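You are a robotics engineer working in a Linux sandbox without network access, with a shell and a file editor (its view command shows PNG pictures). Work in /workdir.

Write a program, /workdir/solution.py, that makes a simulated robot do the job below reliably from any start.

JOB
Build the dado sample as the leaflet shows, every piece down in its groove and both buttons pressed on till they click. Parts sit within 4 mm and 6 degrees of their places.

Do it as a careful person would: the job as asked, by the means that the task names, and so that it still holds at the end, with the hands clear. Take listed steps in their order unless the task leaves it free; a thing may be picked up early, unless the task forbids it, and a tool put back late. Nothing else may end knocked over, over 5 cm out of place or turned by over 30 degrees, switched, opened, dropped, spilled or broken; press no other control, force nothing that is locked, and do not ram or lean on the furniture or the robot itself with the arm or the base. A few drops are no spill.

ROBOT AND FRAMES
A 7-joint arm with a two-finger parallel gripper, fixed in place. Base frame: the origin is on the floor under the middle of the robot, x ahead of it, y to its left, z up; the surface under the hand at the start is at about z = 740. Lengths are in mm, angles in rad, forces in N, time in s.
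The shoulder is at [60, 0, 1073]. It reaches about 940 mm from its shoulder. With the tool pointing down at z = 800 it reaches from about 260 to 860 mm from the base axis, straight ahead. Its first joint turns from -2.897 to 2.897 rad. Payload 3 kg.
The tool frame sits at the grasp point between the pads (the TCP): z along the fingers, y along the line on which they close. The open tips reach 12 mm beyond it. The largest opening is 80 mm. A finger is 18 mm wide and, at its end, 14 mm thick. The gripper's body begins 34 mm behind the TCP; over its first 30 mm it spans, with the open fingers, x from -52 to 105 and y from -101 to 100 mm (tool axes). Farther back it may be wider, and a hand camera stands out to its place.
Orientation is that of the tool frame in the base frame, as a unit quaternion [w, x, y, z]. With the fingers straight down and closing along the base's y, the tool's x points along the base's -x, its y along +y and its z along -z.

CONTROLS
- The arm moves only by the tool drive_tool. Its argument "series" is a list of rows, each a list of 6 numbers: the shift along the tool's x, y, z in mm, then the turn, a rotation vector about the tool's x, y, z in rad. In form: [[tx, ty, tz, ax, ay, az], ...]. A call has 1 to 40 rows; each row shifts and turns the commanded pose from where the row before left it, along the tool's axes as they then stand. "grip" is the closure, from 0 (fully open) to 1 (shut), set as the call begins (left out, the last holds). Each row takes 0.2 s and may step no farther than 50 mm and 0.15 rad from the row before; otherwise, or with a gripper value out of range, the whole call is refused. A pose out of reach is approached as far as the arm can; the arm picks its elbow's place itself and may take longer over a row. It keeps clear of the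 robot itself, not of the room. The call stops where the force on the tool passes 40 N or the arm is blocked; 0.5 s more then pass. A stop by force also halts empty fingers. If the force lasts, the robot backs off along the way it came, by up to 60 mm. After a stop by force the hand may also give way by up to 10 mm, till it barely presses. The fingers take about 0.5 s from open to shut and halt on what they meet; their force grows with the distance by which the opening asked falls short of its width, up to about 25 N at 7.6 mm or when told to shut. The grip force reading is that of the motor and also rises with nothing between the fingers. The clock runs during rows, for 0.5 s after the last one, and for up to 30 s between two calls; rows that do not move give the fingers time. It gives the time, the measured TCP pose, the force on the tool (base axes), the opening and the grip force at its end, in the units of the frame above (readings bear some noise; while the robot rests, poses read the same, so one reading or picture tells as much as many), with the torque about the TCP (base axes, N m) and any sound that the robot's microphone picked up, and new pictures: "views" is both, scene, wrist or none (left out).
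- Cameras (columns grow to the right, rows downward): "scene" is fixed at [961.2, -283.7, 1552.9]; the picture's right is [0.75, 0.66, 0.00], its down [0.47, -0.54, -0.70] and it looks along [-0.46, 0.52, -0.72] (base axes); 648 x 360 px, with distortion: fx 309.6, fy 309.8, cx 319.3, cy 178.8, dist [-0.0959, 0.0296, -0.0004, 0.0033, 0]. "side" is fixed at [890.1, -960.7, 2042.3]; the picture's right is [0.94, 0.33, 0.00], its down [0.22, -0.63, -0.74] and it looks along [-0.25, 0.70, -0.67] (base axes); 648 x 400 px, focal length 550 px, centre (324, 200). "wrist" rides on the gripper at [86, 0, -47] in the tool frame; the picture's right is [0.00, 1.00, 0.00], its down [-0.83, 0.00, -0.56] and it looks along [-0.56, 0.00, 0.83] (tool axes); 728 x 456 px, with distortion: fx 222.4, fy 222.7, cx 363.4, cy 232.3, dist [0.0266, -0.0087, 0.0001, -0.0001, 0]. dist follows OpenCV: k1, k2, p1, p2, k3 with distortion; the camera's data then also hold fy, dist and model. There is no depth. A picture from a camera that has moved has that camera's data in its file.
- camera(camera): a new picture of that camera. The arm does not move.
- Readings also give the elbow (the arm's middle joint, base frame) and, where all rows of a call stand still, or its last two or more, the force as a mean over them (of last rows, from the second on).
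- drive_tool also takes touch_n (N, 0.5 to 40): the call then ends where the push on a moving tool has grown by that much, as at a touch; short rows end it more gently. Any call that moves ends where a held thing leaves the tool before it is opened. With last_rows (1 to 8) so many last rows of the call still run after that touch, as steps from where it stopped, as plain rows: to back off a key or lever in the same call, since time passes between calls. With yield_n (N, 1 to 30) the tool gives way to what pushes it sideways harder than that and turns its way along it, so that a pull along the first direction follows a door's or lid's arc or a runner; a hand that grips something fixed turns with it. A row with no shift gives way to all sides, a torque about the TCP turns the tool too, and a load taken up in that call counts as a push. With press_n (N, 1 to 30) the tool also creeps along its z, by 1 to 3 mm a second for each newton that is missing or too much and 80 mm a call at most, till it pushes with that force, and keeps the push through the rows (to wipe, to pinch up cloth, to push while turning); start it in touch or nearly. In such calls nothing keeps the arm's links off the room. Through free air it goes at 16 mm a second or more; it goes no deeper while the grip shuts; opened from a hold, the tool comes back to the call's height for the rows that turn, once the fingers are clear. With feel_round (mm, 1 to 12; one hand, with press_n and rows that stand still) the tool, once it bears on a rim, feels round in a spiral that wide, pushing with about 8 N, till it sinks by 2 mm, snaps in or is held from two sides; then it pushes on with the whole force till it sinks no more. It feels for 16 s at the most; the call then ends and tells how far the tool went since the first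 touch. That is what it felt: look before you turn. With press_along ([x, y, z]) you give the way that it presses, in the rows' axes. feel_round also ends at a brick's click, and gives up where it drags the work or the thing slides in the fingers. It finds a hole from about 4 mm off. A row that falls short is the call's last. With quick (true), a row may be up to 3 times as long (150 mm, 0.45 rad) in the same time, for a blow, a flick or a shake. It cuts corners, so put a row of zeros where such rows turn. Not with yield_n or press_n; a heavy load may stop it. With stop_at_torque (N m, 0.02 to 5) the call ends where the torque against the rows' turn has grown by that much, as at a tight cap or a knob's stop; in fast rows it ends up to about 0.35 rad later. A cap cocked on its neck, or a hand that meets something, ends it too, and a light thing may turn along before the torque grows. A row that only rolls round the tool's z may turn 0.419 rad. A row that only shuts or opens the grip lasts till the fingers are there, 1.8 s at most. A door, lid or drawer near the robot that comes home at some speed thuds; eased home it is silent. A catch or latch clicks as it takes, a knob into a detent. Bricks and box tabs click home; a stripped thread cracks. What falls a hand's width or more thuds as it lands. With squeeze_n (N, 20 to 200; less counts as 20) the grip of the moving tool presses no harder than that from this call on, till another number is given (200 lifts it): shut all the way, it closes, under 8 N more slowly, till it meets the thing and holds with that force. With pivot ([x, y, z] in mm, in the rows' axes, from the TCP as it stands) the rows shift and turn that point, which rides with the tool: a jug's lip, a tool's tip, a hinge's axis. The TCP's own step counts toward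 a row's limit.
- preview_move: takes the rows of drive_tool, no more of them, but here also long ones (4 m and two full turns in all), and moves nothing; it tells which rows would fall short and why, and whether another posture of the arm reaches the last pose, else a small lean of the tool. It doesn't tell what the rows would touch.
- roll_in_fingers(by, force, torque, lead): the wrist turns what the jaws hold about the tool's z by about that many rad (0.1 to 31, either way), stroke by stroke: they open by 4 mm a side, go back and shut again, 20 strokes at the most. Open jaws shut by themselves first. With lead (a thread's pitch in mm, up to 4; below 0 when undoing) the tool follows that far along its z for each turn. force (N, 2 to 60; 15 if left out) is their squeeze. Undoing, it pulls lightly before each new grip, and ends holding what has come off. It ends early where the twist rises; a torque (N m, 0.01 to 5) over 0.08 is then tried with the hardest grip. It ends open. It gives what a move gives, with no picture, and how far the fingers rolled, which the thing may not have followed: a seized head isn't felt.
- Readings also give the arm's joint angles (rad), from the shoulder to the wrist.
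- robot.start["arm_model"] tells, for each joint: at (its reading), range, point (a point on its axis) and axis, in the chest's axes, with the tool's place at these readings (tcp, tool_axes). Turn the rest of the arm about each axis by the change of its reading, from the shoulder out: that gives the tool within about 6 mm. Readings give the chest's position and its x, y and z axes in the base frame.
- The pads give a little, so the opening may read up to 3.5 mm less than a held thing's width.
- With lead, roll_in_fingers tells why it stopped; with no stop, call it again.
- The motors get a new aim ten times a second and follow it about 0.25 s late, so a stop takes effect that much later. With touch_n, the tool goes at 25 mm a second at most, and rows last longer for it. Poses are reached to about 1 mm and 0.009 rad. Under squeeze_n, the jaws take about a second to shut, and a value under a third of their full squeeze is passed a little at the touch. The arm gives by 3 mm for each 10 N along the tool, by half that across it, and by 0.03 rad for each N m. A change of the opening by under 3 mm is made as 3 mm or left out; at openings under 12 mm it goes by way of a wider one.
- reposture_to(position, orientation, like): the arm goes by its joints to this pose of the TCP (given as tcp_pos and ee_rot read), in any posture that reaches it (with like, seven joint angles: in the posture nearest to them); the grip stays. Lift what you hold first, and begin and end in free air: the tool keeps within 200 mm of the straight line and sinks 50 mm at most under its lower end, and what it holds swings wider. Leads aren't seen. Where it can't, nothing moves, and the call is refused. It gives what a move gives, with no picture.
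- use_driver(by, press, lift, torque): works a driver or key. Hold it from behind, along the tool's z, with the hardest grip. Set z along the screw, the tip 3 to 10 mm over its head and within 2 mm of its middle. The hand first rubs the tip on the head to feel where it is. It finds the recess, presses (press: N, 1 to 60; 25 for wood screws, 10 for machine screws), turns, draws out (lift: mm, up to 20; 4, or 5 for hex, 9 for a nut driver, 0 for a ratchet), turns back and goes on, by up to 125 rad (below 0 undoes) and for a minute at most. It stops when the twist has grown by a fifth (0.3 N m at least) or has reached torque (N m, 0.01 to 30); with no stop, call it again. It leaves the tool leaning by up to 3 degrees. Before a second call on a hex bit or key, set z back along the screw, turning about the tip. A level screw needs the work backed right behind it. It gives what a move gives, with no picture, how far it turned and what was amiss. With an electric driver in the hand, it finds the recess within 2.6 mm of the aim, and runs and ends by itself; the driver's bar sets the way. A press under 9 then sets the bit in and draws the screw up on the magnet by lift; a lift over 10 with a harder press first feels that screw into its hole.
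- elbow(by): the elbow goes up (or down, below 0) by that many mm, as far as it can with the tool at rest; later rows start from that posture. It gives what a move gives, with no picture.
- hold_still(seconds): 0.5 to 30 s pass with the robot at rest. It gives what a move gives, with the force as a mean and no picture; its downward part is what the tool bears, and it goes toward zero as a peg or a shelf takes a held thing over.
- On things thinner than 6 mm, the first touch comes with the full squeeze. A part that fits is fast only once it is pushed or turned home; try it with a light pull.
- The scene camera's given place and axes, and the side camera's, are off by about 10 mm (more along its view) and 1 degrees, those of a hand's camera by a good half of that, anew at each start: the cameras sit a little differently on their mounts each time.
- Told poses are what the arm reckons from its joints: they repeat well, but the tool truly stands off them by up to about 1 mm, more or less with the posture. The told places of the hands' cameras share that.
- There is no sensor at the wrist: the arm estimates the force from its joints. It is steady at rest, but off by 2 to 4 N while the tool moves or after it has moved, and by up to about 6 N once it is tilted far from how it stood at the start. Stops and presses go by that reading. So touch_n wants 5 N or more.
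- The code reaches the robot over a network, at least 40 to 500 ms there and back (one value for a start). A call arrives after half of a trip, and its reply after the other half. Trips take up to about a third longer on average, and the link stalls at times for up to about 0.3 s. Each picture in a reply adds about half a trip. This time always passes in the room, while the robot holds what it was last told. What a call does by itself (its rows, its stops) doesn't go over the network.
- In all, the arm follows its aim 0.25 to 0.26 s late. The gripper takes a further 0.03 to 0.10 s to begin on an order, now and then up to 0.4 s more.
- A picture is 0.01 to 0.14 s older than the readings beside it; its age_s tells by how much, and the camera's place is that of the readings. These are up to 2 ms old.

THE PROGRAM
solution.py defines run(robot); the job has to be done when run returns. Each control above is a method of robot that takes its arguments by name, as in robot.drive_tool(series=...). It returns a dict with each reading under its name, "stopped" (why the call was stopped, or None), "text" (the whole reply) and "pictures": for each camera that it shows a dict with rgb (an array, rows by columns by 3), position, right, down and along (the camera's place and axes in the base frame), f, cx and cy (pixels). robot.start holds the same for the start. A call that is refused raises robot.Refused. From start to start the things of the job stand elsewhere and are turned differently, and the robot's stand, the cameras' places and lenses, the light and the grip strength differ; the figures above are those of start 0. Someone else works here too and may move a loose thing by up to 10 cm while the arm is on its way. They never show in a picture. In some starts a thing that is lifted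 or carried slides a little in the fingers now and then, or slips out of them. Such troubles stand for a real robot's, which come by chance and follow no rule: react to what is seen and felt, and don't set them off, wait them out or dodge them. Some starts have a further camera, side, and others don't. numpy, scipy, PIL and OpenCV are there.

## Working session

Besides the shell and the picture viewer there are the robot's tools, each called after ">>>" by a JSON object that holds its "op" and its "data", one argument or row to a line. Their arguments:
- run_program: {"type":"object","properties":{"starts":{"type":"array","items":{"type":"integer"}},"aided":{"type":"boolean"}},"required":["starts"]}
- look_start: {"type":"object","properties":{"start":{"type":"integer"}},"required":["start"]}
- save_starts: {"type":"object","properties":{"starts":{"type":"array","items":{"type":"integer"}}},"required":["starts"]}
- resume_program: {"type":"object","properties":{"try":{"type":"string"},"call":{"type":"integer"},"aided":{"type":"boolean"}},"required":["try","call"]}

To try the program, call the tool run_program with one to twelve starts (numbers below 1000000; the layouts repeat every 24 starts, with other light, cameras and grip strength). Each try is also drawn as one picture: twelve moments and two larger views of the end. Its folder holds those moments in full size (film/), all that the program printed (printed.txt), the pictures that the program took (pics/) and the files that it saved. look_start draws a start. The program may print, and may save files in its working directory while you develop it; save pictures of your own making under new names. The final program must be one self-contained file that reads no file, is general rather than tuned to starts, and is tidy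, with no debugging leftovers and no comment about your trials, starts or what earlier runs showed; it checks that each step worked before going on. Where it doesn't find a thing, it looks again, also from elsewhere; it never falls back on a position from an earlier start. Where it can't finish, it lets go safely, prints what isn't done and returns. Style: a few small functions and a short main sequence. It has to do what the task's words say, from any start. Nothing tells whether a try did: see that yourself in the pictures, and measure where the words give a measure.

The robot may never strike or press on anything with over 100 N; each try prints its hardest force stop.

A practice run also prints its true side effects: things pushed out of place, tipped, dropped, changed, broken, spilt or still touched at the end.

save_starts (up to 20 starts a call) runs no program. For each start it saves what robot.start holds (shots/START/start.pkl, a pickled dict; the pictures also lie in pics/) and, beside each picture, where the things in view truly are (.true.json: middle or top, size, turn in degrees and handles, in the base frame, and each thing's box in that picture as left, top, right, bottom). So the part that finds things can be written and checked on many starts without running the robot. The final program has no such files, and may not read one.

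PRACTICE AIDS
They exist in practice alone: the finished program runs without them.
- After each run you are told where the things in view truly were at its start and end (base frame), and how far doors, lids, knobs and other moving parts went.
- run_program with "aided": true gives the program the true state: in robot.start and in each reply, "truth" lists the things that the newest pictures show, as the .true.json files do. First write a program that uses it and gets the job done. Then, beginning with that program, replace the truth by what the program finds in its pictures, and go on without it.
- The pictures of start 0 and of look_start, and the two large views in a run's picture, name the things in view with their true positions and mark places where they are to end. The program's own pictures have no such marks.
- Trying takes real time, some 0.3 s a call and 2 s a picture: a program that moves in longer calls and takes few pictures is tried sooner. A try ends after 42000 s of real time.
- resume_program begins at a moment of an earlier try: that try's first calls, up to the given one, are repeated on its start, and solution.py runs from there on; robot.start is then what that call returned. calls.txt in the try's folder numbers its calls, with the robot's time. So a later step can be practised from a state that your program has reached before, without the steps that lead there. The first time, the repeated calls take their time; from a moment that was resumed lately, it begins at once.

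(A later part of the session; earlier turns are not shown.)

```bash
cd /workdir; grep -n "" runs/030_start12/log.txt | sed -n '/go in/,$p' | grep -v " peck \| held " | cut -c1-190 | head -70; grep -B12 "go in" runs/030_start12/log.txt | cut -c1-200 | head -5
```

```text
162:Trying again: the beadboard doesn't go in
164:1864  954    floor beadb [0.2 0.3 -1.4|2 1 5] True
165:1873  961 #89 base  0.34 [-0.1 0.5 -0.0|0 -0 -0]
166:1877  964 #90 base  0.42 [-0.0 0.2 -0.0|0 -0 0]
167:1895  982 #93 locate beadb 3.0 @(-0,-158,61) tilt 180 yaw 31 moved 5.2
168:1896  982    plan beadb lean 0/0 gap 12.0/3.0 at [  4.   0. 115.] w12 @(-126,0,79) tilt 0 yaw 0
169:1904  991 #94 hover beadb 0.38 0.48 [0.1 0.1 0.0|-0 0 4]
170:1907  997    down beadb [-0.2 -0.4 -0.4|3 -5 -1] None 32.6
171:1909  998    grip beadb [-0.3 -0.5 -0.5|3 -5 -1] 11.8 25.3
173:1935 1018 #97 locate beadb 1.4 @(-48,-202,20) tilt 90 yaw -24 moved 76.0
174:1989 1064    sought beadb 1.0 @(-57,-104,6) tilt 90 yaw 56
175:2021 1098 #100 locate beadb 1.4 @(-52,-100,6) tilt 90 yaw 49 moved 6.2
176:2082 1160    sought beadb 2.7 @(-54,-102,21) tilt 75 yaw 52
177:2105 1190 #103 locate beadb 2.5 @(-54,-102,20) tilt 75 yaw 53 moved 0.7
178:2109 1194 #104 base  0.34 [0.0 0.5 -0.0|0 -0 -1]
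179:2113 1198 #105 base  0.39 [-0.1 0.2 -0.0|0 -0 -0]
180:2129 1216 #108 locate beadb 2.4 @(-54,-102,20) tilt 75 yaw 53 moved 0.4
181:2130 1216    plan beadb lean -25/80 gap 2.8/12.0 at [ 0.  3. 81.] w40 VIA @(4,-156,61) tilt 0 yaw -150
182:2136 1222 #109 hover beadb 0.34 0.35 [-0.2 -0.0 0.0|1 2 -8]
183:2142 1228    down beadb [-2.2 -0.1 -2.6|-2 5 -6] stopped in row 13: the force on the tool changed by as much as was asked; the commanded pose now lies on the row's line, as far along as 
184:Trying again: the fingers don't get round the beadboard
185:2151 1236 #110 base  0.31 [0.0 0.6 -0.0|0 -0 -0]
186:2155 1240 #111 base  0.41 [-0.1 0.2 -0.0|0 -0 -0]
187:2172 1258 #114 locate beadb 2.4 @(-54,-102,20) tilt 105 yaw 53 moved 0.1
188:2173 1258    plan beadb lean 50/-55 gap 4.3/12.0 at [  0.  10. 102.] w40 VIA @(4,-156,61) tilt 0 yaw -120
189:2182 1269 #115 hover beadb 0.34 0.35 [-0.0 0.1 0.0|-1 -1 4]
190:2186 1274    down beadb [13.3 1.0 -11.9|2 -1 2] stopped in row 9: the force on the tool changed by as much as was asked; the commanded pose now lies on the row's line, as far along as th
191:Trying again: the fingers don't get round the beadboard
192:2194 1281 #116 base  0.33 [0.0 0.5 -0.0|0 -0 -0]
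193:2198 1285 #117 base  0.42 [0.0 0.2 -0.0|0 -0 -0]
194:2214 1303 #120 locate beadb 2.4 @(-54,-102,20) tilt 105 yaw 53 moved 0.2
195:2215 1303    plan beadb lean 25/-80 gap 2.2/5.7 at [  0.  10. 113.] w40 VIA @(-116,-188,61) tilt 0 yaw -30
196:2224 1315 #121 hover beadb 0.35 0.38 [-0.2 0.3 -0.1|1 1 4]
197:2228 1320    down beadb [0.2 0.7 0.1|-4 -1 -4] None 45.5
198:2231 1322    grip beadb [0.1 0.7 0.1|-4 -1 -4] 40.0 25.9
200:2264 1342    floor beadb [0.4 -0.8 26.7|-5 -1 1] True
201:Trying again: the beadboard doesn't get down to its rest
203:2295 1360    floor beadb [-0.1 24.5 -0.5|-0 1 -0] True
204:2308 1369 #124 base  0.35 [-0.1 0.5 -0.0|0 -0 -0]
205:2311 1372 #125 base  0.42 [-0.0 0.2 -0.0|0 -0 -0]
206:2329 1389 #128 locate beadb 2.4 @(-1,-157,6) tilt 90 yaw -90 moved 24.8
207:2331 1389    plan beadb lean -20/70 gap 1.9/12.0 at [ 0. 10. 81.] w40 VIA @(4,-156,61) tilt 0 yaw -120
208:2340 1402 #129 hover beadb 0.28 0.18 [-0.3 -0.1 0.0|0 8 -0]
209:2345 1407    down beadb [-9.7 0.1 -24.4|2 -0 -0] stopped in row 4: the force on the tool changed by as much as was asked; the commanded pose now lies on the row's line, as far along as t
210:Trying again: the fingers don't get round the beadboard
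211:Giving up, as the beadboard can't be fitted. Not fitted: beadboard, beadboard, beadboard, beadboard, beadboard, beadboard, beadboard, beadboard, top rail, chair rail, button, button
1712  881 #82 held beadb 0.57 [-0.0 0.0 -0.0|0 0 0] 0.66/0.57 0.56/0.47 [4.7 0.0 -5.3|-1 -92 -0] base 0.24 [0.3 -0.3 0.0|-0 0 -2] [-0.2 0.0 -0.0|3 -1 4]
1725  887    peck beadb 140 [ 2.2 -0.1] [2.3 -0.1 142.2|0 1 3] -> [2.3 -0.2 138.4|-2 1 3] 138.4 True
1728  888 #83 held beadb 0.56 [-0.0 0.0 0.0|-0 -0 0] 0.64/0.56 0.55/0.46 [6.1 0.0 -4.3|-1 -107 0] base 0.26 [0.3 -0.2 0.0|-0 0 1] [-0.2 -0.3 0.1|2 -1 1]
1743  894    peck beadb 140 [-1.7 -1.4] [-1.8 -1.5 142.2|-0 1 0] -> [-1.5 -1.4 138.8|-2 0 0] 138.9 True
1747  894 #84 held beadb 0.55 [-0.0 -0.0 0.0|-1 -0 -0] 0.62/0.55 0.60/0.53 [3.1 -0.0 -3.5|-1 -60 -0] base 0.22 [0.1 -0.3 0.0|-0 -0 1] [0.0 -0.5 0.1|3 -1 1]
```

```bash
cd /workdir; grep -n "" runs/030_start15/log.txt | sed -n '/in row 8/,$p' | grep  "locate\|Trying\|sought\|plan\|shove" | cut -c1-190 | head -50; cat sh.py rec.py
```

```text
71:Trying again: stopped in row 8: the held thing left the tool; the commanded pose is now the measured one
72: 925  490 #38 locate plint 3.3 @(-372,-203,31) tilt 0 yaw -28 moved 1.9
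75: 956  521 #43 locate plint 3.3 @(-372,-202,31) tilt 0 yaw -28 moved 0.1
76: 959  521    plan plint lean -35/-35 gap 12.0/2.1 at [ 0. -9. 54.] w31 @(-156,-27,51) tilt 0 yaw 0
85:1083  616 #50 locate plint 3.5 @(450,10,21) tilt 0 yaw 42 moved 1.3
86:1085  616    plan plint lean 35/35 gap 12.0/12.0 at [-9.  0. 58.] w16 VIA @(4,-148,31) tilt 0 yaw -30 BLOCKED by bead,bead,bead,bead
87:1087  616    plan beadb lean 0/-0 gap 12.0/12.0 at [  0.  -0. 115.] w40 @(-412,-204,61) tilt 0 yaw 90
91:Trying again: the held thing left the tool; the commanded pose is now the measured one
92:1136  664 #54 locate beadb 0.8 @(-69,-203,20) tilt 90 yaw 169 moved 160.9
93:1197  720    sought beadb 1.9 @(-486,190,-6) tilt 90 yaw 35
94:1222  750 #57 locate beadb 2.3 @(-476,176,-6) tilt 90 yaw 36 moved 17.4
97:1247  773 #62 locate plint 3.5 @(450,10,21) tilt 0 yaw 41 moved 0.1
98:1249  773    plan plint lean 35/35 gap 12.0/12.0 at [-9.  0. 58.] w16 VIA @(4,-148,31) tilt 0 yaw -30 BLOCKED by bead,bead,bead
99:1251  773    plan beadb lean 0/-0 gap 12.0/12.0 at [  0.  -0. 115.] w40 @(-412,-204,61) tilt 0 yaw 90
105:1301  806    plan plint lean 35/35 gap 12.0/12.0 at [-9.  0. 58.] w16 VIA @(-4,-148,31) tilt 0 yaw -30 BLOCKED by bead
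106:1302  806    plan beadb lean -0/-0 gap 12.0/12.0 at [  0.   0. 115.] w40 @(-348,-180,61) tilt 0 yaw -90
112:1353  843    plan plint lean 35/35 gap 12.0/12.0 at [-9.  0. 58.] w16 VIA @(-4,-148,31) tilt 0 yaw -30
118:1419  899 #71 locate plint 3.3 @(-4,-148,31) tilt 0 yaw -30 moved 0.5
119:1420  899    plan plint lean -35/-35 gap 5.7/2.1 at [ 0. -9. 54.] w31 @(156,-27,51) tilt 0 yaw 0
128:1509  966    plan beadb lean 0/0 gap 12.0/3.0 at [  4.   0. 115.] w12 @(-126,1,79) tilt 0 yaw -0
138:1612 1033    plan beadb lean -0/-0 gap 11.0/7.0 at [ -2.   0. 115.] w12 @(-90,0,79) tilt 0 yaw -0
147:1707 1085    plan beadb lean -0/-0 gap 12.0/12.0 at [ -2.   0. 115.] w12 @(-54,0,79) tilt 0 yaw 0
156:1797 1142    plan beadb lean -0/-0 gap 12.0/12.0 at [ -2.   0. 115.] w12 @(-18,0,79) tilt 0 yaw 0
165:1880 1190    plan beadb lean 0/0 gap 12.0/12.0 at [ -2.   0. 115.] w12 @(18,0,79) tilt 0 yaw 0
174:1987 1255    plan beadb lean -0/0 gap 12.0/12.0 at [ -2.   0. 115.] w12 @(54,0,79) tilt 0 yaw -0
183:2111 1327    plan beadb lean 0/0 gap 12.0/11.0 at [ -2.   0. 115.] w12 @(90,0,79) tilt 0 yaw -0
192:2205 1387    plan beadb []
193:Trying again: there is no way to take the beadboard
196:2235 1416 #109 locate beadb 2.3 @(-469,164,-6) tilt 90 yaw 36 moved 13.4
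197:2235 1416    plan beadb []
198:Trying again: there is no way to take the beadboard
201:2266 1448 #114 locate beadb 2.4 @(-471,165,-6) tilt 90 yaw 37 moved 1.8
202:2266 1448    plan beadb []
203:Trying again: there is no way to take the beadboard
206:2298 1480 #119 locate beadb 2.2 @(-470,166,-6) tilt 90 yaw 37 moved 1.5
207:2298 1480    plan beadb []
208:Trying again: there is no way to take the beadboard
211:2327 1510 #124 locate beadb 2.3 @(-474,170,-6) tilt 90 yaw 37 moved 5.4
212:2327 1510    plan beadb []
213:Trying again: there is no way to take the beadboard
216:2357 1543 #129 locate beadb 2.3 @(-480,179,-6) tilt 90 yaw 34 moved 10.3
217:2357 1543    plan beadb []
218:Trying again: there is no way to take the beadboard
from rec import *
# sh.py run:idx[:what] ...   optional env S (scale), W (half window round the part)
ims=[]
for a in sys.argv[1:]:
    run,i,*w=a.split(':');r=records(run)[int(i)];p,b,part=unpack(r);W=int(os.environ.get('W',0))
    box=around(p,part.middle,W) if W else None
    if w and w[0]=='all': im=show(r,box,float(os.environ.get('S',1)),'all')
    else: im=overlay(p,None if w else [part.body],box,float(os.environ.get('S',1)),b.boxes(part).grown(-.3))
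    cv2.putText(im,a,(4,14),0,.5,(0,255,255));ims.append(im)
mont(ims,cols=int(os.environ.get('C',2)))
from lib import *
KINDS={k.name:k for k in (LEAFLET,CHAIR_RAIL,SKIRTING,TOP_RAIL,SHOE,POST,PLINTH,BUTTON,BEADBOARD)}
def records(run): return pickle.load(open(sorted(glob.glob(f'/workdir/runs/{run}*'),key=len)[0]+'/rec.pkl','rb'))
def unpack(r):
    p=Picture.__new__(Picture);d=dict(r['picture']);p.rgb=cv2.imdecode(np.frombuffer(d.pop('png'),np.uint8),1);p.blockers=Boxes(*d.pop('blockers'));p.__dict__.update(d)
    p.smooth=cv2.GaussianBlur(p.rgb.astype(np.float32),(0,0),.6)
    b=Bench.__new__(Bench);b.kit,b.board_colour,b.base=r['kit'],r['board'],r.get('base',r['kit']);b.parts=[]
    for n,T,s in r['parts']: b.parts.append(Part(KINDS[n],T));b.parts[-1].seated=s
    return p,b,(b.parts[r['part']] if r['part'] is not None else None)
def show(r,box=None,s=1,what='all'):
    p,b,part=unpack(r)
    things={'all':[(FITTINGS,b.kit),(BASE,b.base)]+[q.body for q in b.parts if q.pose is not None],'part':[(FITTINGS,b.kit),(BASE,b.base)]+([part.body] if part and part.pose is not None else []),'none':None}[what]
    return overlay(p,things,box,s,b.boxes(part).grown(-.3))
def revive(run,n):
    """an offline Builder at record n"""
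    r=records(run)[n];p,b,part=unpack(r);s=int(sorted(glob.glob(f'/workdir/runs/{run}*'),key=len)[0].split('start')[1].split('_')[0])
    st=survey(s%24)[0]
    if os.path.exists(f'/workdir/shots/{s}/start.pkl'): st=pickle.load(open(f'/workdir/shots/{s}/start.pkl','rb'))
    B=Builder.__new__(Builder);B.bench=b;B.arm=Arm(type('R',(),dict(start=st)));B.arm.mount,B.arm.drift=r['mount'],r['drift']
    T=inv(r['drift'])@p.tool;x,y,z,w=Rotation.from_matrix(T[:3,:3]).as_quat()
    B.arm.reply=dict(tcp_pos=T[:3,3],ee_rot=[w,x,y,z],gripper_width=80,t=0,stopped=None);B.arm.reply['joint angles']=r['q']
    B.grasp=r['grasp'];B.held=None if r['held'] is None else b.parts[r['held']]
    return B,part,p
if __name__=='__main__':
    R=records(sys.argv[1]);a=sys.argv
    box=eval(a[5]) if len(a)>5 else None
    mont([show(R[int(i)],box,float(a[3]) if len(a)>3 else 1,a[4] if len(a)>4 else 'all') for i in a[2].split(',')],cols=int(a[6]) if len(a)>6 else min(2,len(a[2].split(','))))
```

```bash
cd /workdir; S=1 C=2 python sh.py 030_start12:97:all 030_start12:102:all 030_start12:108:all 030_start12:128:all 030_start15:54:all 030_start15:57:all; sed -n 100,118p runs/030_start12/log.txt | cut -c1-200
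```

```text
1256  640 #58 hover plint 0.38 0.39 [0.0 -0.0 -0.0|-0 0 -3]
1260  645    down plint [-0.4 0.1 0.3|-2 1 2] None 51.1
1263  646    grip plint [-0.5 0.1 0.2|-2 1 2] 30.3 26.0
1276  654 #59 held plint 0.40 [-0.7 -0.1 0.2|1 -1 -0] 0.56/0.40 0.53/0.37 [0.8 -0.2 -0.2|1 -49 -0] base 0.36 [-0.3 -0.2 -0.0|-0 -0 -0] [0.2 0.4 0.4|-1 -2 1]
1295  669    peck plint 138 [0. 0.] [0.1 -0.3 140.2|0 1 -2] -> [0.5 -0.8 13.3|0 1 -2] 13.3 False
1298  670 #60 held plint 0.30 [-0.1 -0.0 -0.1|0 -0 -0] 0.45/0.30 0.44/0.29 [0.6 0.1 -0.4|-0 9 0] base 0.29 [-0.4 0.8 -0.0|0 0 1] [-0.8 0.7 0.9|0 -2 1]
1321  686    peck plint 10 [0. 0.] [0.0 -0.2 12.8|2 1 -2] -> [-0.2 -0.3 8.9|0 1 -2] 8.9 True
1325  687 #61 held plint 0.29 [-0.0 0.0 -0.0|-0 -0 0] 0.44/0.29 0.43/0.28 [-1.5 0.1 -0.4|-0 153 0] base 0.27 [-0.5 0.3 -0.0|0 0 -0] [-0.0 0.8 0.6|-0 -1 1]
1339  695    peck plint 10 [-0.7  0.1] [-0.5 0.2 12.2|0 1 -1] -> [-0.6 0.1 0.5|6 -1 -1] 0.5 True
1343  698 #62 after plint None 0.48 [-0.6 0.5 0.1|1 1 -2] 0.48 0.12 0.15 0.27 base 0.28 [-0.3 0.5 -0.0|0 -0 -1]
1343  698    plan beadb lean 0/0 gap 12.0/3.0 at [  4.   0. 115.] w12 @(-126,1,79) tilt 0 yaw -0
1353  709 #63 hover beadb 0.54 0.54 [3.1 0.7 -0.0|0 1 8]
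1357  714    down beadb [-0.2 0.3 -0.7|-0 2 3] None 32.6
1359  715    grip beadb [-0.2 0.3 -0.7|-0 2 3] 11.5 26.3
1372  722 #64 held beadb 0.40 [0.4 -0.2 0.9|4 -1 -0] 0.46/0.40 0.47/0.39 [4.7 -0.1 0.5|0 -181 -0] base 0.24 [0.4 -0.4 0.0|0 0 -0] [-0.2 -0.3 0.0|1 -0 0]
1385  731    peck beadb 140 [0. 0.] [0.2 -0.1 142.5|-2 -1 -4] -> [0.1 -0.3 138.8|-2 -1 -4] 138.8 True
1389  732 #65 held beadb 0.48 [0.0 0.1 0.1|2 -0 0] 0.55/0.48 0.48/0.41 [3.7 0.1 -3.2|0 -123 0] base 0.26 [0.4 -0.4 0.0|0 0 0] [-0.5 -0.6 0.1|1 0 -0]
1401  740    peck beadb 140 [-0.7  0.1] [-0.4 -0.0 142.1|-4 -1 1] -> [-0.6 -0.3 138.8|-4 -1 4] 138.8 True
1405  741 #66 held beadb 0.49 [-0.0 0.0 0.0|2 -0 -0] 0.55/0.49 0.49/0.42 [6.0 -0.0 -1.0|1 -122 -0] base 0.25 [0.4 -0.3 0.0|0 0 1] [-0.4 -0.4 0.1|1 0 -1]
```

View /workdir/v/z.png

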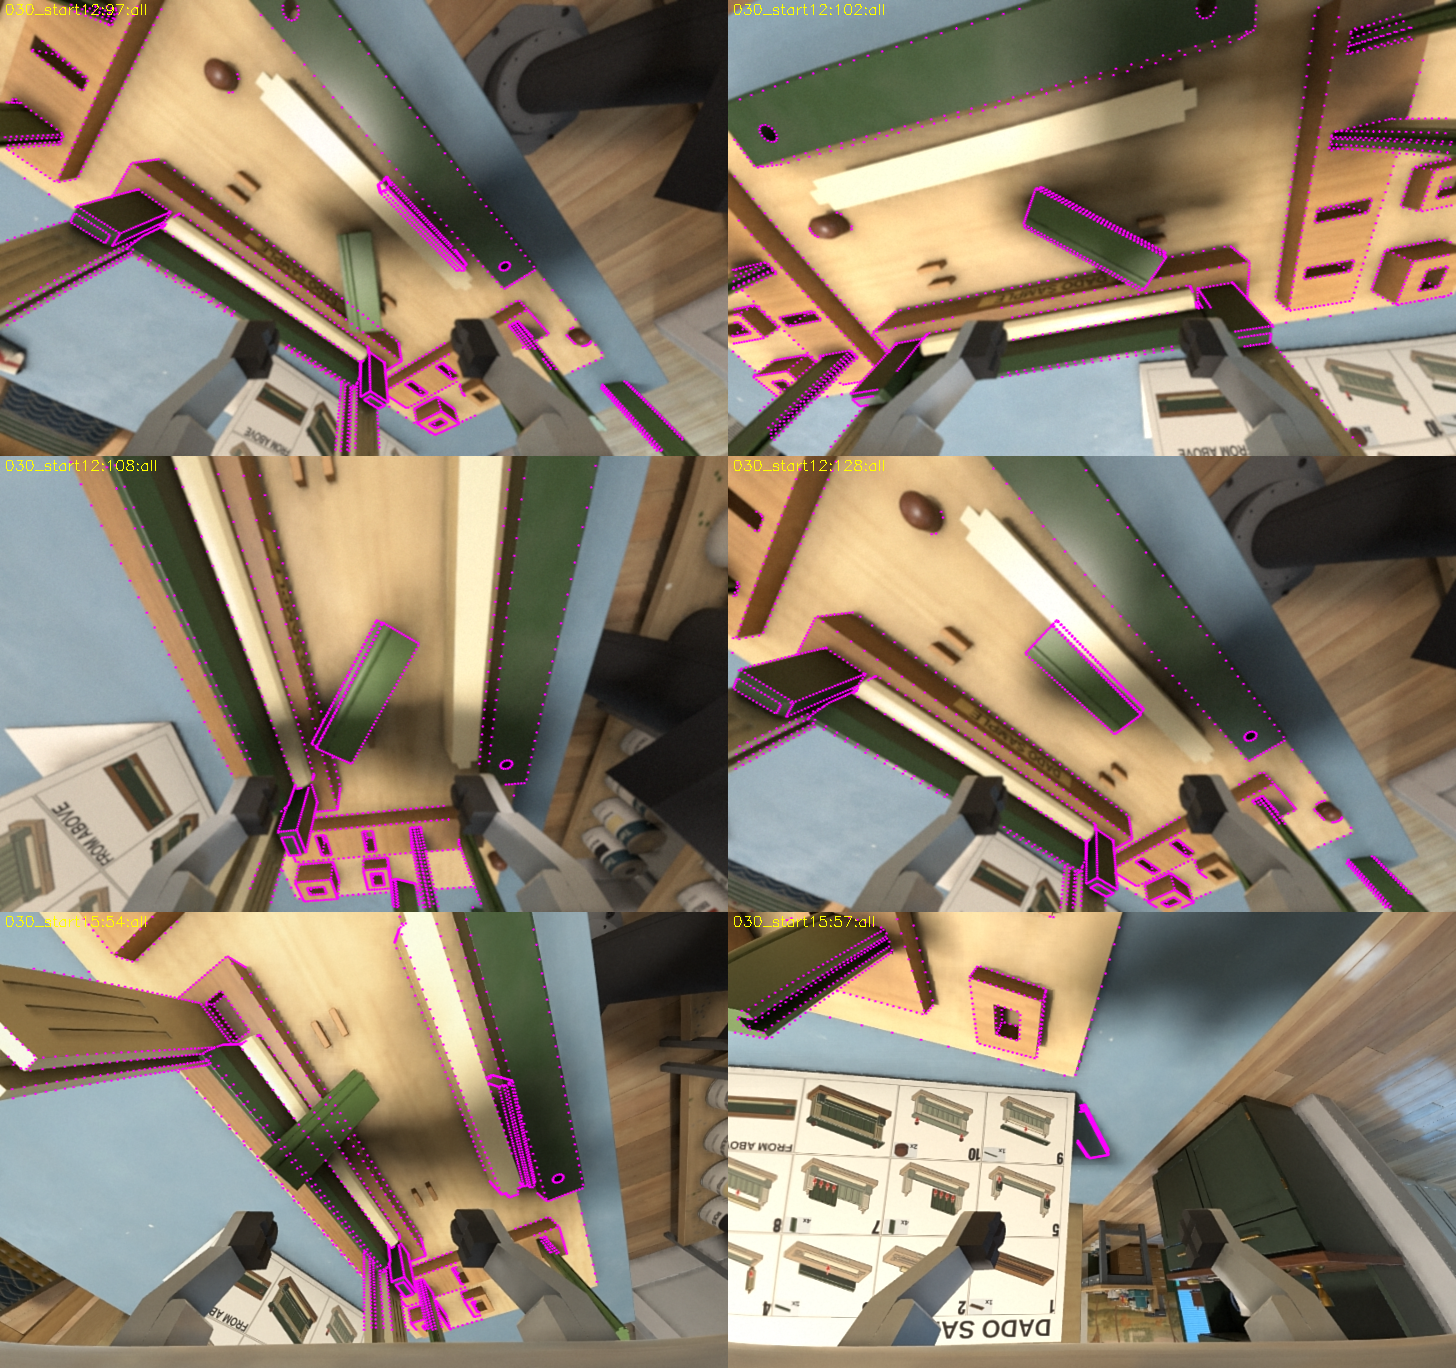

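```bash
cd /workdir
for s in 7 11 12 16 19; do echo == $s; n=$(grep -n "go in" runs/030_start$s/log.txt | head -1 | cut -d: -f1); sed -n "$((n-56)),$((n))p" runs/030_start$s/log.txt | awk '/plan/{c=0} {c++; if(c<=8) print}' | cut -c1-175 | tail -8; sed -n "$((n+1)),$((n+8))p" runs/030_start$s/log.txt | grep "locate\|held\|floor" | cut -c1-150; done; grep "stock" runs/030_start12/log.txt
```

```text
== 7
1524  797    plan beadb lean 0/0 gap 11.0/12.0 at [ -2.   0. 115.] w12 @(19,0,79) tilt 0 yaw 0
1532  808 #65 hover beadb 0.59 0.59 [0.6 0.3 -0.0|-0 -2 -1]
1536  813    down beadb [0.1 0.4 -0.3|5 1 3] None 31.3
1538  814    grip beadb [0.1 0.4 -0.6|-2 -1 -3] 11.6 43.2
1549  820 #66 held beadb 0.47 [-0.8 0.0 -0.0|0 -2 -0] 0.57/0.47 0.49/0.36 [6.7 0.1 4.9|0 -214 0] base 0.23 [-0.5 0.1 -0.0|0 -0 -1] [0.4 -0.1 -0.1|-2 0 1]
1589  836    peck beadb 122 [0. 0.] [-0.2 -0.2 124.4|-1 -1 2] -> [0.1 0.3 16.7|-1 -1 2] 16.8 False
1594  837 #67 held beadb 0.00 [0.0 0.0 0.0|0 0 -0] hidden base 0.30 [-0.4 0.1 -0.0|-0 -0 -1] [0.3 0.1 0.1|-2 -0 1]
1605  843    peck beadb 12 [0. 0.] [0.1 0.2 14.0|-1 -1 0] -> [-0.2 0.6 5.6|-1 -1 0] 5.6 True
2483 1131 #91 held beadb 0.46 [-0.2 -0.1 0.9|4 0 -0] 0.67/0.46 0.77/0.54 [-2.0 -0.1 7.1|4 -16 -0] base 0.40 [0.0 0.0 0.0|-0 -0 0] [-0.1 0.1 -0.2|-4 1 
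2488 1135    floor beadb [-0.1 -0.2 5.2|-4 2 -4] True
2511 1166 #96 locate beadb 2.6 @(4,-149,61) tilt 0 yaw 0 moved 5.5
== 11
2454 1586    plan beadb lean -0/0 gap 12.0/11.0 at [ -2.   0. 115.] w12 @(89,0,79) tilt 0 yaw 0
2462 1599 #127 hover beadb 0.48 0.48 [0.3 0.8 -0.5|-5 2 3]
2465 1604    down beadb [-0.3 -0.3 -0.1|-2 -4 -5] None 32.0
2466 1606    grip beadb [-0.3 -0.2 -0.3|-2 -4 -5] 11.5 30.8
2485 1620 #128 held beadb 0.43 [-0.3 -0.1 -0.0|2 -1 -0] 0.59/0.43 0.64/0.46 [1.7 -0.2 3.4|0 -60 -0] base 0.34 [-0.2 0.2 0.0|-0 -0 -1] [0.3 0.0 0.2|2 2 1]
2510 1641    peck beadb 122 [0. 0.] [0.2 0.1 124.2|2 -5 -2] -> [1.1 0.6 15.9|2 -5 -2] 16.0 False
2513 1642 #129 held beadb 0.00 [-0.0 -0.0 0.0|-0 0 -0] hidden base 0.30 [-0.3 0.2 0.0|-0 -0 -2] [0.5 0.1 -0.4|2 3 1]
2541 1662    peck beadb 12 [0. 0.] [0.0 0.1 14.2|2 1 1] -> [-0.1 0.7 4.7|2 1 1] 4.7 True
3250 2003 #153 held beadb 0.36 [-0.2 -0.2 0.6|3 -2 -0] 0.56/0.36 0.66/0.42 [3.6 -0.4 17.6|3 -87 -1] base 0.38 [-0.0 -0.0 0.0|-0 -0 -0] [1.0 0.0 -0.4|0
3256 2008    floor beadb [-0.0 0.4 3.4|-0 1 1] True
3283 2039 #158 locate beadb 3.2 @(-6,-149,61) tilt 0 yaw 0 moved 3.8
== 12
1343  698    plan beadb lean 0/0 gap 12.0/3.0 at [  4.   0. 115.] w12 @(-126,1,79) tilt 0 yaw -0
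1353  709 #63 hover beadb 0.54 0.54 [3.1 0.7 -0.0|0 1 8]
1357  714    down beadb [-0.2 0.3 -0.7|-0 2 3] None 32.6
1359  715    grip beadb [-0.2 0.3 -0.7|-0 2 3] 11.5 26.3
1372  722 #64 held beadb 0.40 [0.4 -0.2 0.9|4 -1 -0] 0.46/0.40 0.47/0.39 [4.7 -0.1 0.5|0 -181 -0] base 0.24 [0.4 -0.4 0.0|0 0 -0] [-0.2 -0.3 0.0|1 -0 0]
1385  731    peck beadb 140 [0. 0.] [0.2 -0.1 142.5|-2 -1 -4] -> [0.1 -0.3 138.8|-2 -1 -4] 138.8 True
1389  732 #65 held beadb 0.48 [0.0 0.1 0.1|2 -0 0] 0.55/0.48 0.48/0.41 [3.7 0.1 -3.2|0 -123 0] base 0.26 [0.4 -0.4 0.0|0 0 0] [-0.5 -0.6 0.1|1 0 -0]
1401  740    peck beadb 140 [-0.7  0.1] [-0.4 -0.0 142.1|-4 -1 1] -> [-0.6 -0.3 138.8|-4 -1 4] 138.8 True
1856  949 #88 held beadb 0.63 [0.3 0.0 -0.1|-1 0 -0] 0.85/0.63 0.76/0.50 [5.7 -0.0 11.2|-1 -112 -0] base 0.30 [-0.0 -0.0 -0.0|0 0 -0] [0.1 0.1 -0.1|-0
1864  954    floor beadb [0.2 0.3 -1.4|2 1 5] True
1895  982 #93 locate beadb 3.0 @(-0,-158,61) tilt 180 yaw 31 moved 5.2
== 16
2365 1654    plan beadb lean -0/0 gap 12.0/11.0 at [ -2.   0. 115.] w12 @(90,0,79) tilt 0 yaw 0
2373 1663 #131 hover beadb 0.61 0.61 [0.8 0.3 0.1|-4 5 3]
2377 1670    down beadb [0.6 0.4 -0.5|5 -3 1] None 31.4
2379 1671    grip beadb [0.6 0.4 -0.9|5 -3 1] 11.5 41.7
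2394 1682 #132 held beadb 0.47 [0.0 -0.1 0.5|-0 0 -0] 0.61/0.47 0.66/0.51 [2.9 -0.1 12.5|-0 -35 -0] base 0.39 [-0.1 0.2 -0.0|-0 -0 -1] [0.2 -0.2 0.3|1 1 2]
2418 1694    peck beadb 122 [0. 0.] [0.1 0.1 124.8|2 1 1] -> [0.2 0.7 16.9|2 1 1] 17.0 False
2420 1696 #133 held beadb 0.00 [0.0 -0.0 -0.0|-0 0 0] hidden base 0.37 [-0.6 -0.3 0.0|-0 -0 1] [0.6 -0.6 0.1|3 -1 -0]
2447 1712    peck beadb 12 [0. 0.] [-0.0 0.3 14.8|2 1 -1] -> [-0.2 0.4 5.7|2 1 -1] 5.8 True
3210 2056 #157 held beadb 0.42 [-0.4 -0.2 -0.7|3 -3 -0] 0.63/0.42 0.68/0.45 [2.4 -0.2 11.2|1 -70 -0] base 0.42 [-0.0 -0.0 0.0|0 -0 -0] [1.0 -0.5 -0.4|
3215 2061    floor beadb [0.2 0.5 9.5|-4 0 -0] True
3252 2098 #162 locate beadb 3.1 @(2,-158,61) tilt 0 yaw 1 moved 9.5
== 19
2180 1244    plan beadb lean 10/10 gap 12.0/3.6 at [ -3.   0. 115.] w12 @(125,0,79) tilt 0 yaw 0
2184 1248 #97 hover beadb 0.31 0.27 [1.5 0.3 0.0|-0 0 -13]
2187 1253    down beadb [0.3 0.4 -0.2|-3 2 1] None 32.0
2189 1254    grip beadb [0.4 0.4 -0.3|-3 2 1] 11.9 38.5
2211 1265 #98 held beadb 0.33 [-0.1 -0.1 0.1|1 -1 -0] 0.38/0.33 0.40/0.35 [2.4 0.2 -4.9|-2 54 0] base 0.36 [1.1 0.6 -0.0|-0 0 -3] [0.8 -0.3 0.3|-2 2 5]
2252 1274    peck beadb 140 [0. 0.] [0.4 0.0 142.3|-1 0 2] -> [0.7 0.2 140.3|0 -2 2] 140.3 True
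2259 1275 #99 held beadb 0.33 [0.0 0.0 0.0|-0 -0 0] 0.37/0.33 0.42/0.38 [-5.8 -0.2 2.3|1 26 -0] base 0.29 [0.3 0.4 0.0|-0 0 -3] [0.0 -0.2 0.1|-1 3 4]
2311 1288    peck beadb 140 [-0.7  0.1] [-0.1 0.1 142.6|-1 -4 1] -> [-0.9 0.3 140.0|-3 -5 1] 140.1 True
3098 1529 #122 held beadb 0.48 [9.1 0.4 -2.4|-2 -140 1] 0.53/0.34 0.68/0.48 [9.1 0.4 -2.4|-2 -140 1] base 0.36 [0.0 0.0 0.0|-0 0 0] [-0.3 0.7 0.1|1 3 
3108 1535    floor beadb [-1.4 -0.5 -3.5|2 5 2] False
3143 1567 #127 locate beadb 2.8 @(-6,-147,60) tilt 0 yaw 179 moved 11.6
  75   56    stock leafl 2.6 @(-275,202,120) tilt 60 yaw -5
  83   56    stock skirt 2.8 @(-0,-92,24) tilt 0 yaw 0
  91   56    stock chair 3.1 @(-0,-243,9) tilt 0 yaw -0
 234   56    stock top r 1.4 @(0,-184,14) tilt 0 yaw 0
 329   56    stock shoe  2.1 @(-0,-135,9) tilt 0 yaw 0
 346   56    stock post 2.2 @(-537,-151,4) tilt 90 yaw -73
 430   56    stock post 2.0 @(334,-33,89) tilt 1 yaw -169
 438   56    stock plint 2.5 @(207,-112,31) tilt 0 yaw 19
 454   56    stock plint 2.2 @(-352,-31,31) tilt 0 yaw -7
 458   56    stock butto 2.3 @(175,-163,9) tilt 0 yaw 52
 480   56    stock butto 2.0 @(-346,-253,9) tilt 0 yaw 177
```

```bash
cd /workdir; cat src/a_geom.py | sed -n 1,125p; sed -n 30,88p src/b_shapes.py; cat ed.py; for s in 11 16 20; do echo == $s;  grep -A4 "Trying" runs/030_start$s/log.txt | grep "Trying\|locate\|sought" | cut -c1-120; done
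```

```text
import functools
import itertools
from collections import namedtuple

import cv2
import numpy as np
from numpy.linalg import inv
from scipy import ndimage
from scipy.spatial import ConvexHull, cKDTree
from scipy.spatial.transform import Rotation

X, Y, Z = np.eye(3)


# ---------------------------------------------------------------- geometry

def unit(v):
    return v / np.linalg.norm(v, axis=-1, keepdims=True)


def frame(pos=(0, 0, 0), rot=None):
    """A 4x4 pose from a position and a rotation (matrix or rotation vector)."""
    T = np.eye(4)
    T[:3, 3] = pos
    if rot is not None:
        rot = np.asarray(rot, float)
        T[:3, :3] = rot if rot.ndim == 2 else cv2.Rodrigues(rot)[0]
    return T


def turned(axis, degrees):
    return frame(rot=np.radians(degrees) * np.asarray(axis, float))


def shifted(T, by):
    return frame(by) @ T


def apply(T, points):
    return np.asarray(points, float) @ T[:3, :3].T + T[:3, 3]


def rotvec(R):
    return Rotation.from_matrix(R[:3, :3]).as_rotvec()


def apart(A, B):
    """Distance (mm) and angle (degrees) between two poses."""
    return np.linalg.norm(A[:3, 3] - B[:3, 3]), np.degrees(np.linalg.norm(rotvec(inv(A) @ B)))


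def between(A, B, mm=4.0, degrees=0.7):
    """Poses along the straight way from A (left out) to B."""
    dist, angle = apart(A, B)
    n = int(max(1, np.ceil(dist / mm), np.ceil(angle / degrees)))
    turn = rotvec(inv(A) @ B)
    return [frame(A[:3, 3] + (B[:3, 3] - A[:3, 3]) * k, (A @ frame(rot=turn * k))[:3, :3])
            for k in np.arange(1, n + 1) / n]


class Boxes:
    """A set of oriented boxes: middles c, axes R and half sizes h."""

    def __init__(self, c, R, h):
        self.c, self.R, self.h = c, R, h

    @staticmethod
    def of(spans):
        """From rows of (x0, x1, y0, y1, z0, z1)."""
        s = np.array(spans, float).reshape(-1, 3, 2)
        return Boxes(s.mean(2), np.tile(np.eye(3), (len(s), 1, 1)), np.ptp(s, axis=2) / 2)

    @staticmethod
    def join(sets):
        sets = [Boxes.of([])] + list(sets)
        return Boxes(*(np.concatenate([getattr(s, k) for s in sets]) for k in "cRh"))

    def at(self, T):
        return Boxes(apply(T, self.c), T[:3, :3] @ self.R, self.h)

    def take(self, which):
        return Boxes(self.c[which], self.R[which], self.h[which])

    def grown(self, by):
        return Boxes(self.c, self.R, self.h + by)

    def corners(self):
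        signs = np.array(list(itertools.product((-1, 1), repeat=3)))
        return (self.c[:, None] + np.einsum("bij,bkj->bki", self.R, signs * self.h[:, None])).reshape(-1, 3)

    def local(self, points):
        return np.einsum("bji,nbj->nbi", self.R, points[:, None] - self.c)

    def depth(self, points):
        """How far each point lies outside the boxes (below 0: inside)."""
        return (np.abs(self.local(points)) - self.h).max(2).min(1, initial=1e3)

    def hides(self, eye, points, slack=0.6):
        """Which points have a box between them and the eye."""
        way, to_box = points - eye, self.c - eye
        reach = np.linalg.norm(way, axis=1)
        n, b = np.nonzero((to_box ** 2).sum(1) - (way @ to_box.T / reach[:, None]) ** 2 < (self.h ** 2).sum(1))
        start, way = self.local(eye[None])[0][b], np.einsum("nji,nj->ni", self.R[b], way[n]) + 1e-9
        low, high = (-self.h[b] - start) / way, (self.h[b] - start) / way
        inside = np.minimum(np.maximum(low, high).min(1), 1) - np.maximum(np.minimum(low, high).max(1), 0)
        return np.bincount(n[inside * reach[n] > slack], minlength=len(points)) > 0

    def gap(self, other, far=30.0):
        """The least distance to other boxes by separating axes (below 0: overlap), far at most."""
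        spread = [np.einsum("bij,bj->bi", np.abs(s.R), s.h) for s in (self, other)]
        i, j = np.nonzero((np.abs(self.c[:, None] - other.c) - spread[0][:, None] - spread[1] < far).all(2))
        if not len(i):
            return far
        A, B = self.R[i].transpose(0, 2, 1), other.R[j].transpose(0, 2, 1)
        axes = np.concatenate([A, B, np.cross(A[:, :, None], B[:, None]).reshape(-1, 9, 3)], 1)
        size = np.linalg.norm(axes, axis=2)
        span = np.abs(axes @ (self.c[i] - other.c[j])[:, :, None])
        span -= np.abs(axes @ self.R[i]) @ self.h[i][:, :, None] + np.abs(axes @ other.R[j]) @ other.h[j][:, :, None]
        return min(far, np.where(size > 1e-3, span[:, :, 0] / np.maximum(size, 1e-3), -1e9).max(1).min())


NOTHING = Boxes.of([])


def lathe(profile, sides=20):
    """Corners of a (radius, z) profile turned about z."""
    return [(r * np.cos(a), r * np.sin(a), z) for r, z in profile for a in np.arange(sides) * 2 * np.pi / sides]


class Shape:
    """A thing made of boxes less cuts, of convex hulls, and of round holes (x, y, z, radius, facing) drawn on it.

    It keeps points on its edges, each with the edge's way and the normals of the two faces that meet there.
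    """

    def __init__(self, spans=(), cuts=(), hulls=(), holes=(), pitch=3.0, bulk=None):
        self.solid = Boxes.of(carve(spans, cuts))
        self.bulk = Boxes.join([self.solid, Boxes.of(bulk or [np.c_[np.min(h, 0), np.max(h, 0)] for h in hulls])])
        rows = [*self._box_edges([*spans, *cuts], pitch), *self._hull_edges(hulls, pitch), *self._rims(holes)]
        self.points, self.ways, self.face_a, self.face_b = np.array(rows).transpose(1, 0, 2)
        self.crease = (self.face_a * self.face_b).sum(1) < 0.77
        self.corners = np.concatenate([self.solid.corners(), *hulls])
        self.corners = self.corners[ConvexHull(self.corners).vertices]
        self.low, self.high = self.corners.min(0), self.corners.max(0)
        self.middle, self.size = (self.low + self.high) / 2, self.high - self.low

    def _box_edges(self, spans, pitch):
        quarters = np.array([(1, 1), (1, -1), (-1, -1), (-1, 1)])
        for s, k in itertools.product(np.array(spans, float).reshape(-1, 3, 2), range(3)):
            i, j = (k + 1) % 3, (k + 2) % 3
            across = np.eye(3)[[i, j]]
            for corner in itertools.product(s[i], s[j]):
                ends = np.array(corner) @ across + np.outer(s[k], np.eye(3)[k])
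                for p in along_edge(*ends, pitch):
                    filled = self.solid.depth(p + 0.2 * quarters @ across) < 1e-6
                    if filled.sum() % 2:
                        out = -quarters[filled].sum(0)
                        yield p, np.eye(3)[k], out[0] * across[0], out[1] * across[1]

    def _hull_edges(self, hulls, pitch):
        for corners in hulls:
            hull = ConvexHull(corners)
            for f, k in itertools.product(range(len(hull.simplices)), range(3)):
                g = hull.neighbors[f, k]
                normals = hull.equations[[f, g], :3]
                if f < g and normals[0] @ normals[1] < 0.9999:
                    a, b = hull.points[np.delete(hull.simplices[f], k)]
                    points = along_edge(a, b, pitch)
                    yield from ((p, unit(b - a), *normals) for p in points[self.solid.depth(points) > 0.1])

    @staticmethod
    def _rims(holes):
        for (x, y, z, r, facing), a in itertools.product(holes, np.arange(16) * np.pi / 8):
            out = np.array([np.cos(a), np.sin(a), 0])
            yield (x, y, z) + r * out, np.cross(Z, out), facing * Z, np.zeros(3)

    def facing(self, eye, index):
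        """Those of the indexed edge points that show as an edge to an eye given in the shape's frame."""
        to_eye = unit(eye - self.points[index])
        a, b = (to_eye * self.face_a[index]).sum(1), (to_eye * self.face_b[index]).sum(1)
        return index[np.where(self.crease[index], np.maximum(a, b) > 0.05, a * b < 0)]
def sub(f,a,b):
    f='/workdir/src/'+f if not f.startswith('/') else f
    s=open(f).read();assert s.count(a)==1,(f,s.count(a),a);open(f,'w').write(s.replace(a,b))
def cut(f,a,b,new):
    """replace from the start of a up to the start of b (None: the end)"""
    f='/workdir/src/'+f if not f.startswith('/') else f
    s=open(f).read();assert s.count(a)==1,(f,s.count(a),a);i=s.index(a);j=len(s) if b is None else s.index(b,i+1);open(f,'w').write(s[:i]+new+s[j:])
== 11
Trying again: the held thing left the tool; the commanded pose is now the measured one
 534  283 #22 locate beadb 3.1 @(347,-195,61) tilt 180 yaw 33 moved 7.1
Trying again: the fingers don't get round the shoe moulding
 638  378 #30 locate shoe  2.8 @(-64,-120,10) tilt 0 yaw -0 moved 65.6
 657  400 #33 locate shoe  2.6 @(-64,-120,10) tilt 0 yaw -0 moved 0.0
Trying again: the skirting board doesn't come up
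 859  550 #45 locate skirt 3.6 @(-501,-29,12) tilt 0 yaw -120 moved 1.9
 892  583 #50 locate skirt 3.6 @(-501,-30,12) tilt 0 yaw -120 moved 0.1
Trying again: the beadboard doesn't go in
== 16
Trying again: the post doesn't come up
 581  242 #20 locate post 2.7 @(-389,53,90) tilt 1 yaw 96 moved 0.8
 611  277 #25 locate post 2.7 @(-389,52,90) tilt 1 yaw 96 moved 0.1
Trying again: stopped in row 9: the held thing left the tool; the commanded pose is now the measured one
 755  397 #33 locate post 3.2 @(-480,-159,6) tilt 90 yaw 94 moved 5.1
 794  438 #38 locate post 3.3 @(-480,-159,6) tilt 90 yaw 94 moved 0.1
Trying again: the beadboard doesn't come up
1276  810 #64 locate beadb 2.0 @(265,-79,61) tilt 0 yaw 0 moved 0.2
1312  850 #69 locate plint 3.1 @(355,-44,31) tilt 0 yaw -46 moved 0.1
Trying again: stopped in row 9: the held thing left the tool; the commanded pose is now the measured one
1377  904 #73 locate beadb 1.7 @(-376,-74,35) tilt 90 yaw -169 moved 57.9
1403  930 #76 locate beadb 1.0 @(-316,-57,61) tilt 0 yaw 176 moved 67.7
1463  996    sought beadb 2.3 @(-359,-72,20) tilt 90 yaw 116
1485 1020 #79 locate beadb 2.3 @(-359,-72,20) tilt 90 yaw 116 moved 0.7
Trying again: the beadboard doesn't come up
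2007 1396 #109 locate beadb 2.2 @(-266,-200,61) tilt 0 yaw 1 moved 1.4
2044 1434 #114 locate beadb 2.2 @(-265,-200,61) tilt 0 yaw 1 moved 0.2
Trying again: the beadboard doesn't go in
== 20
Trying again: a part has left the fingers
 675  232 #20 locate post 2.2 @(35,-147,89) tilt 0 yaw -3 moved 28.6
Trying again: the plinth block has slid too far in the fingers
Trying again: the beadboard doesn't come up
1380  743 #63 locate beadb 2.0 @(-265,-19,60) tilt 0 yaw 1 moved 2.2
1411  772 #68 locate beadb 1.9 @(-265,-19,60) tilt 0 yaw 0 moved 0.4
Trying again: the beadboard doesn't come up
2053 1189 #103 locate beadb 2.9 @(-413,-180,61) tilt 0 yaw -91 moved 0.8
2081 1218 #108 locate beadb 2.9 @(-412,-180,61) tilt 0 yaw -91 moved 0.1
```

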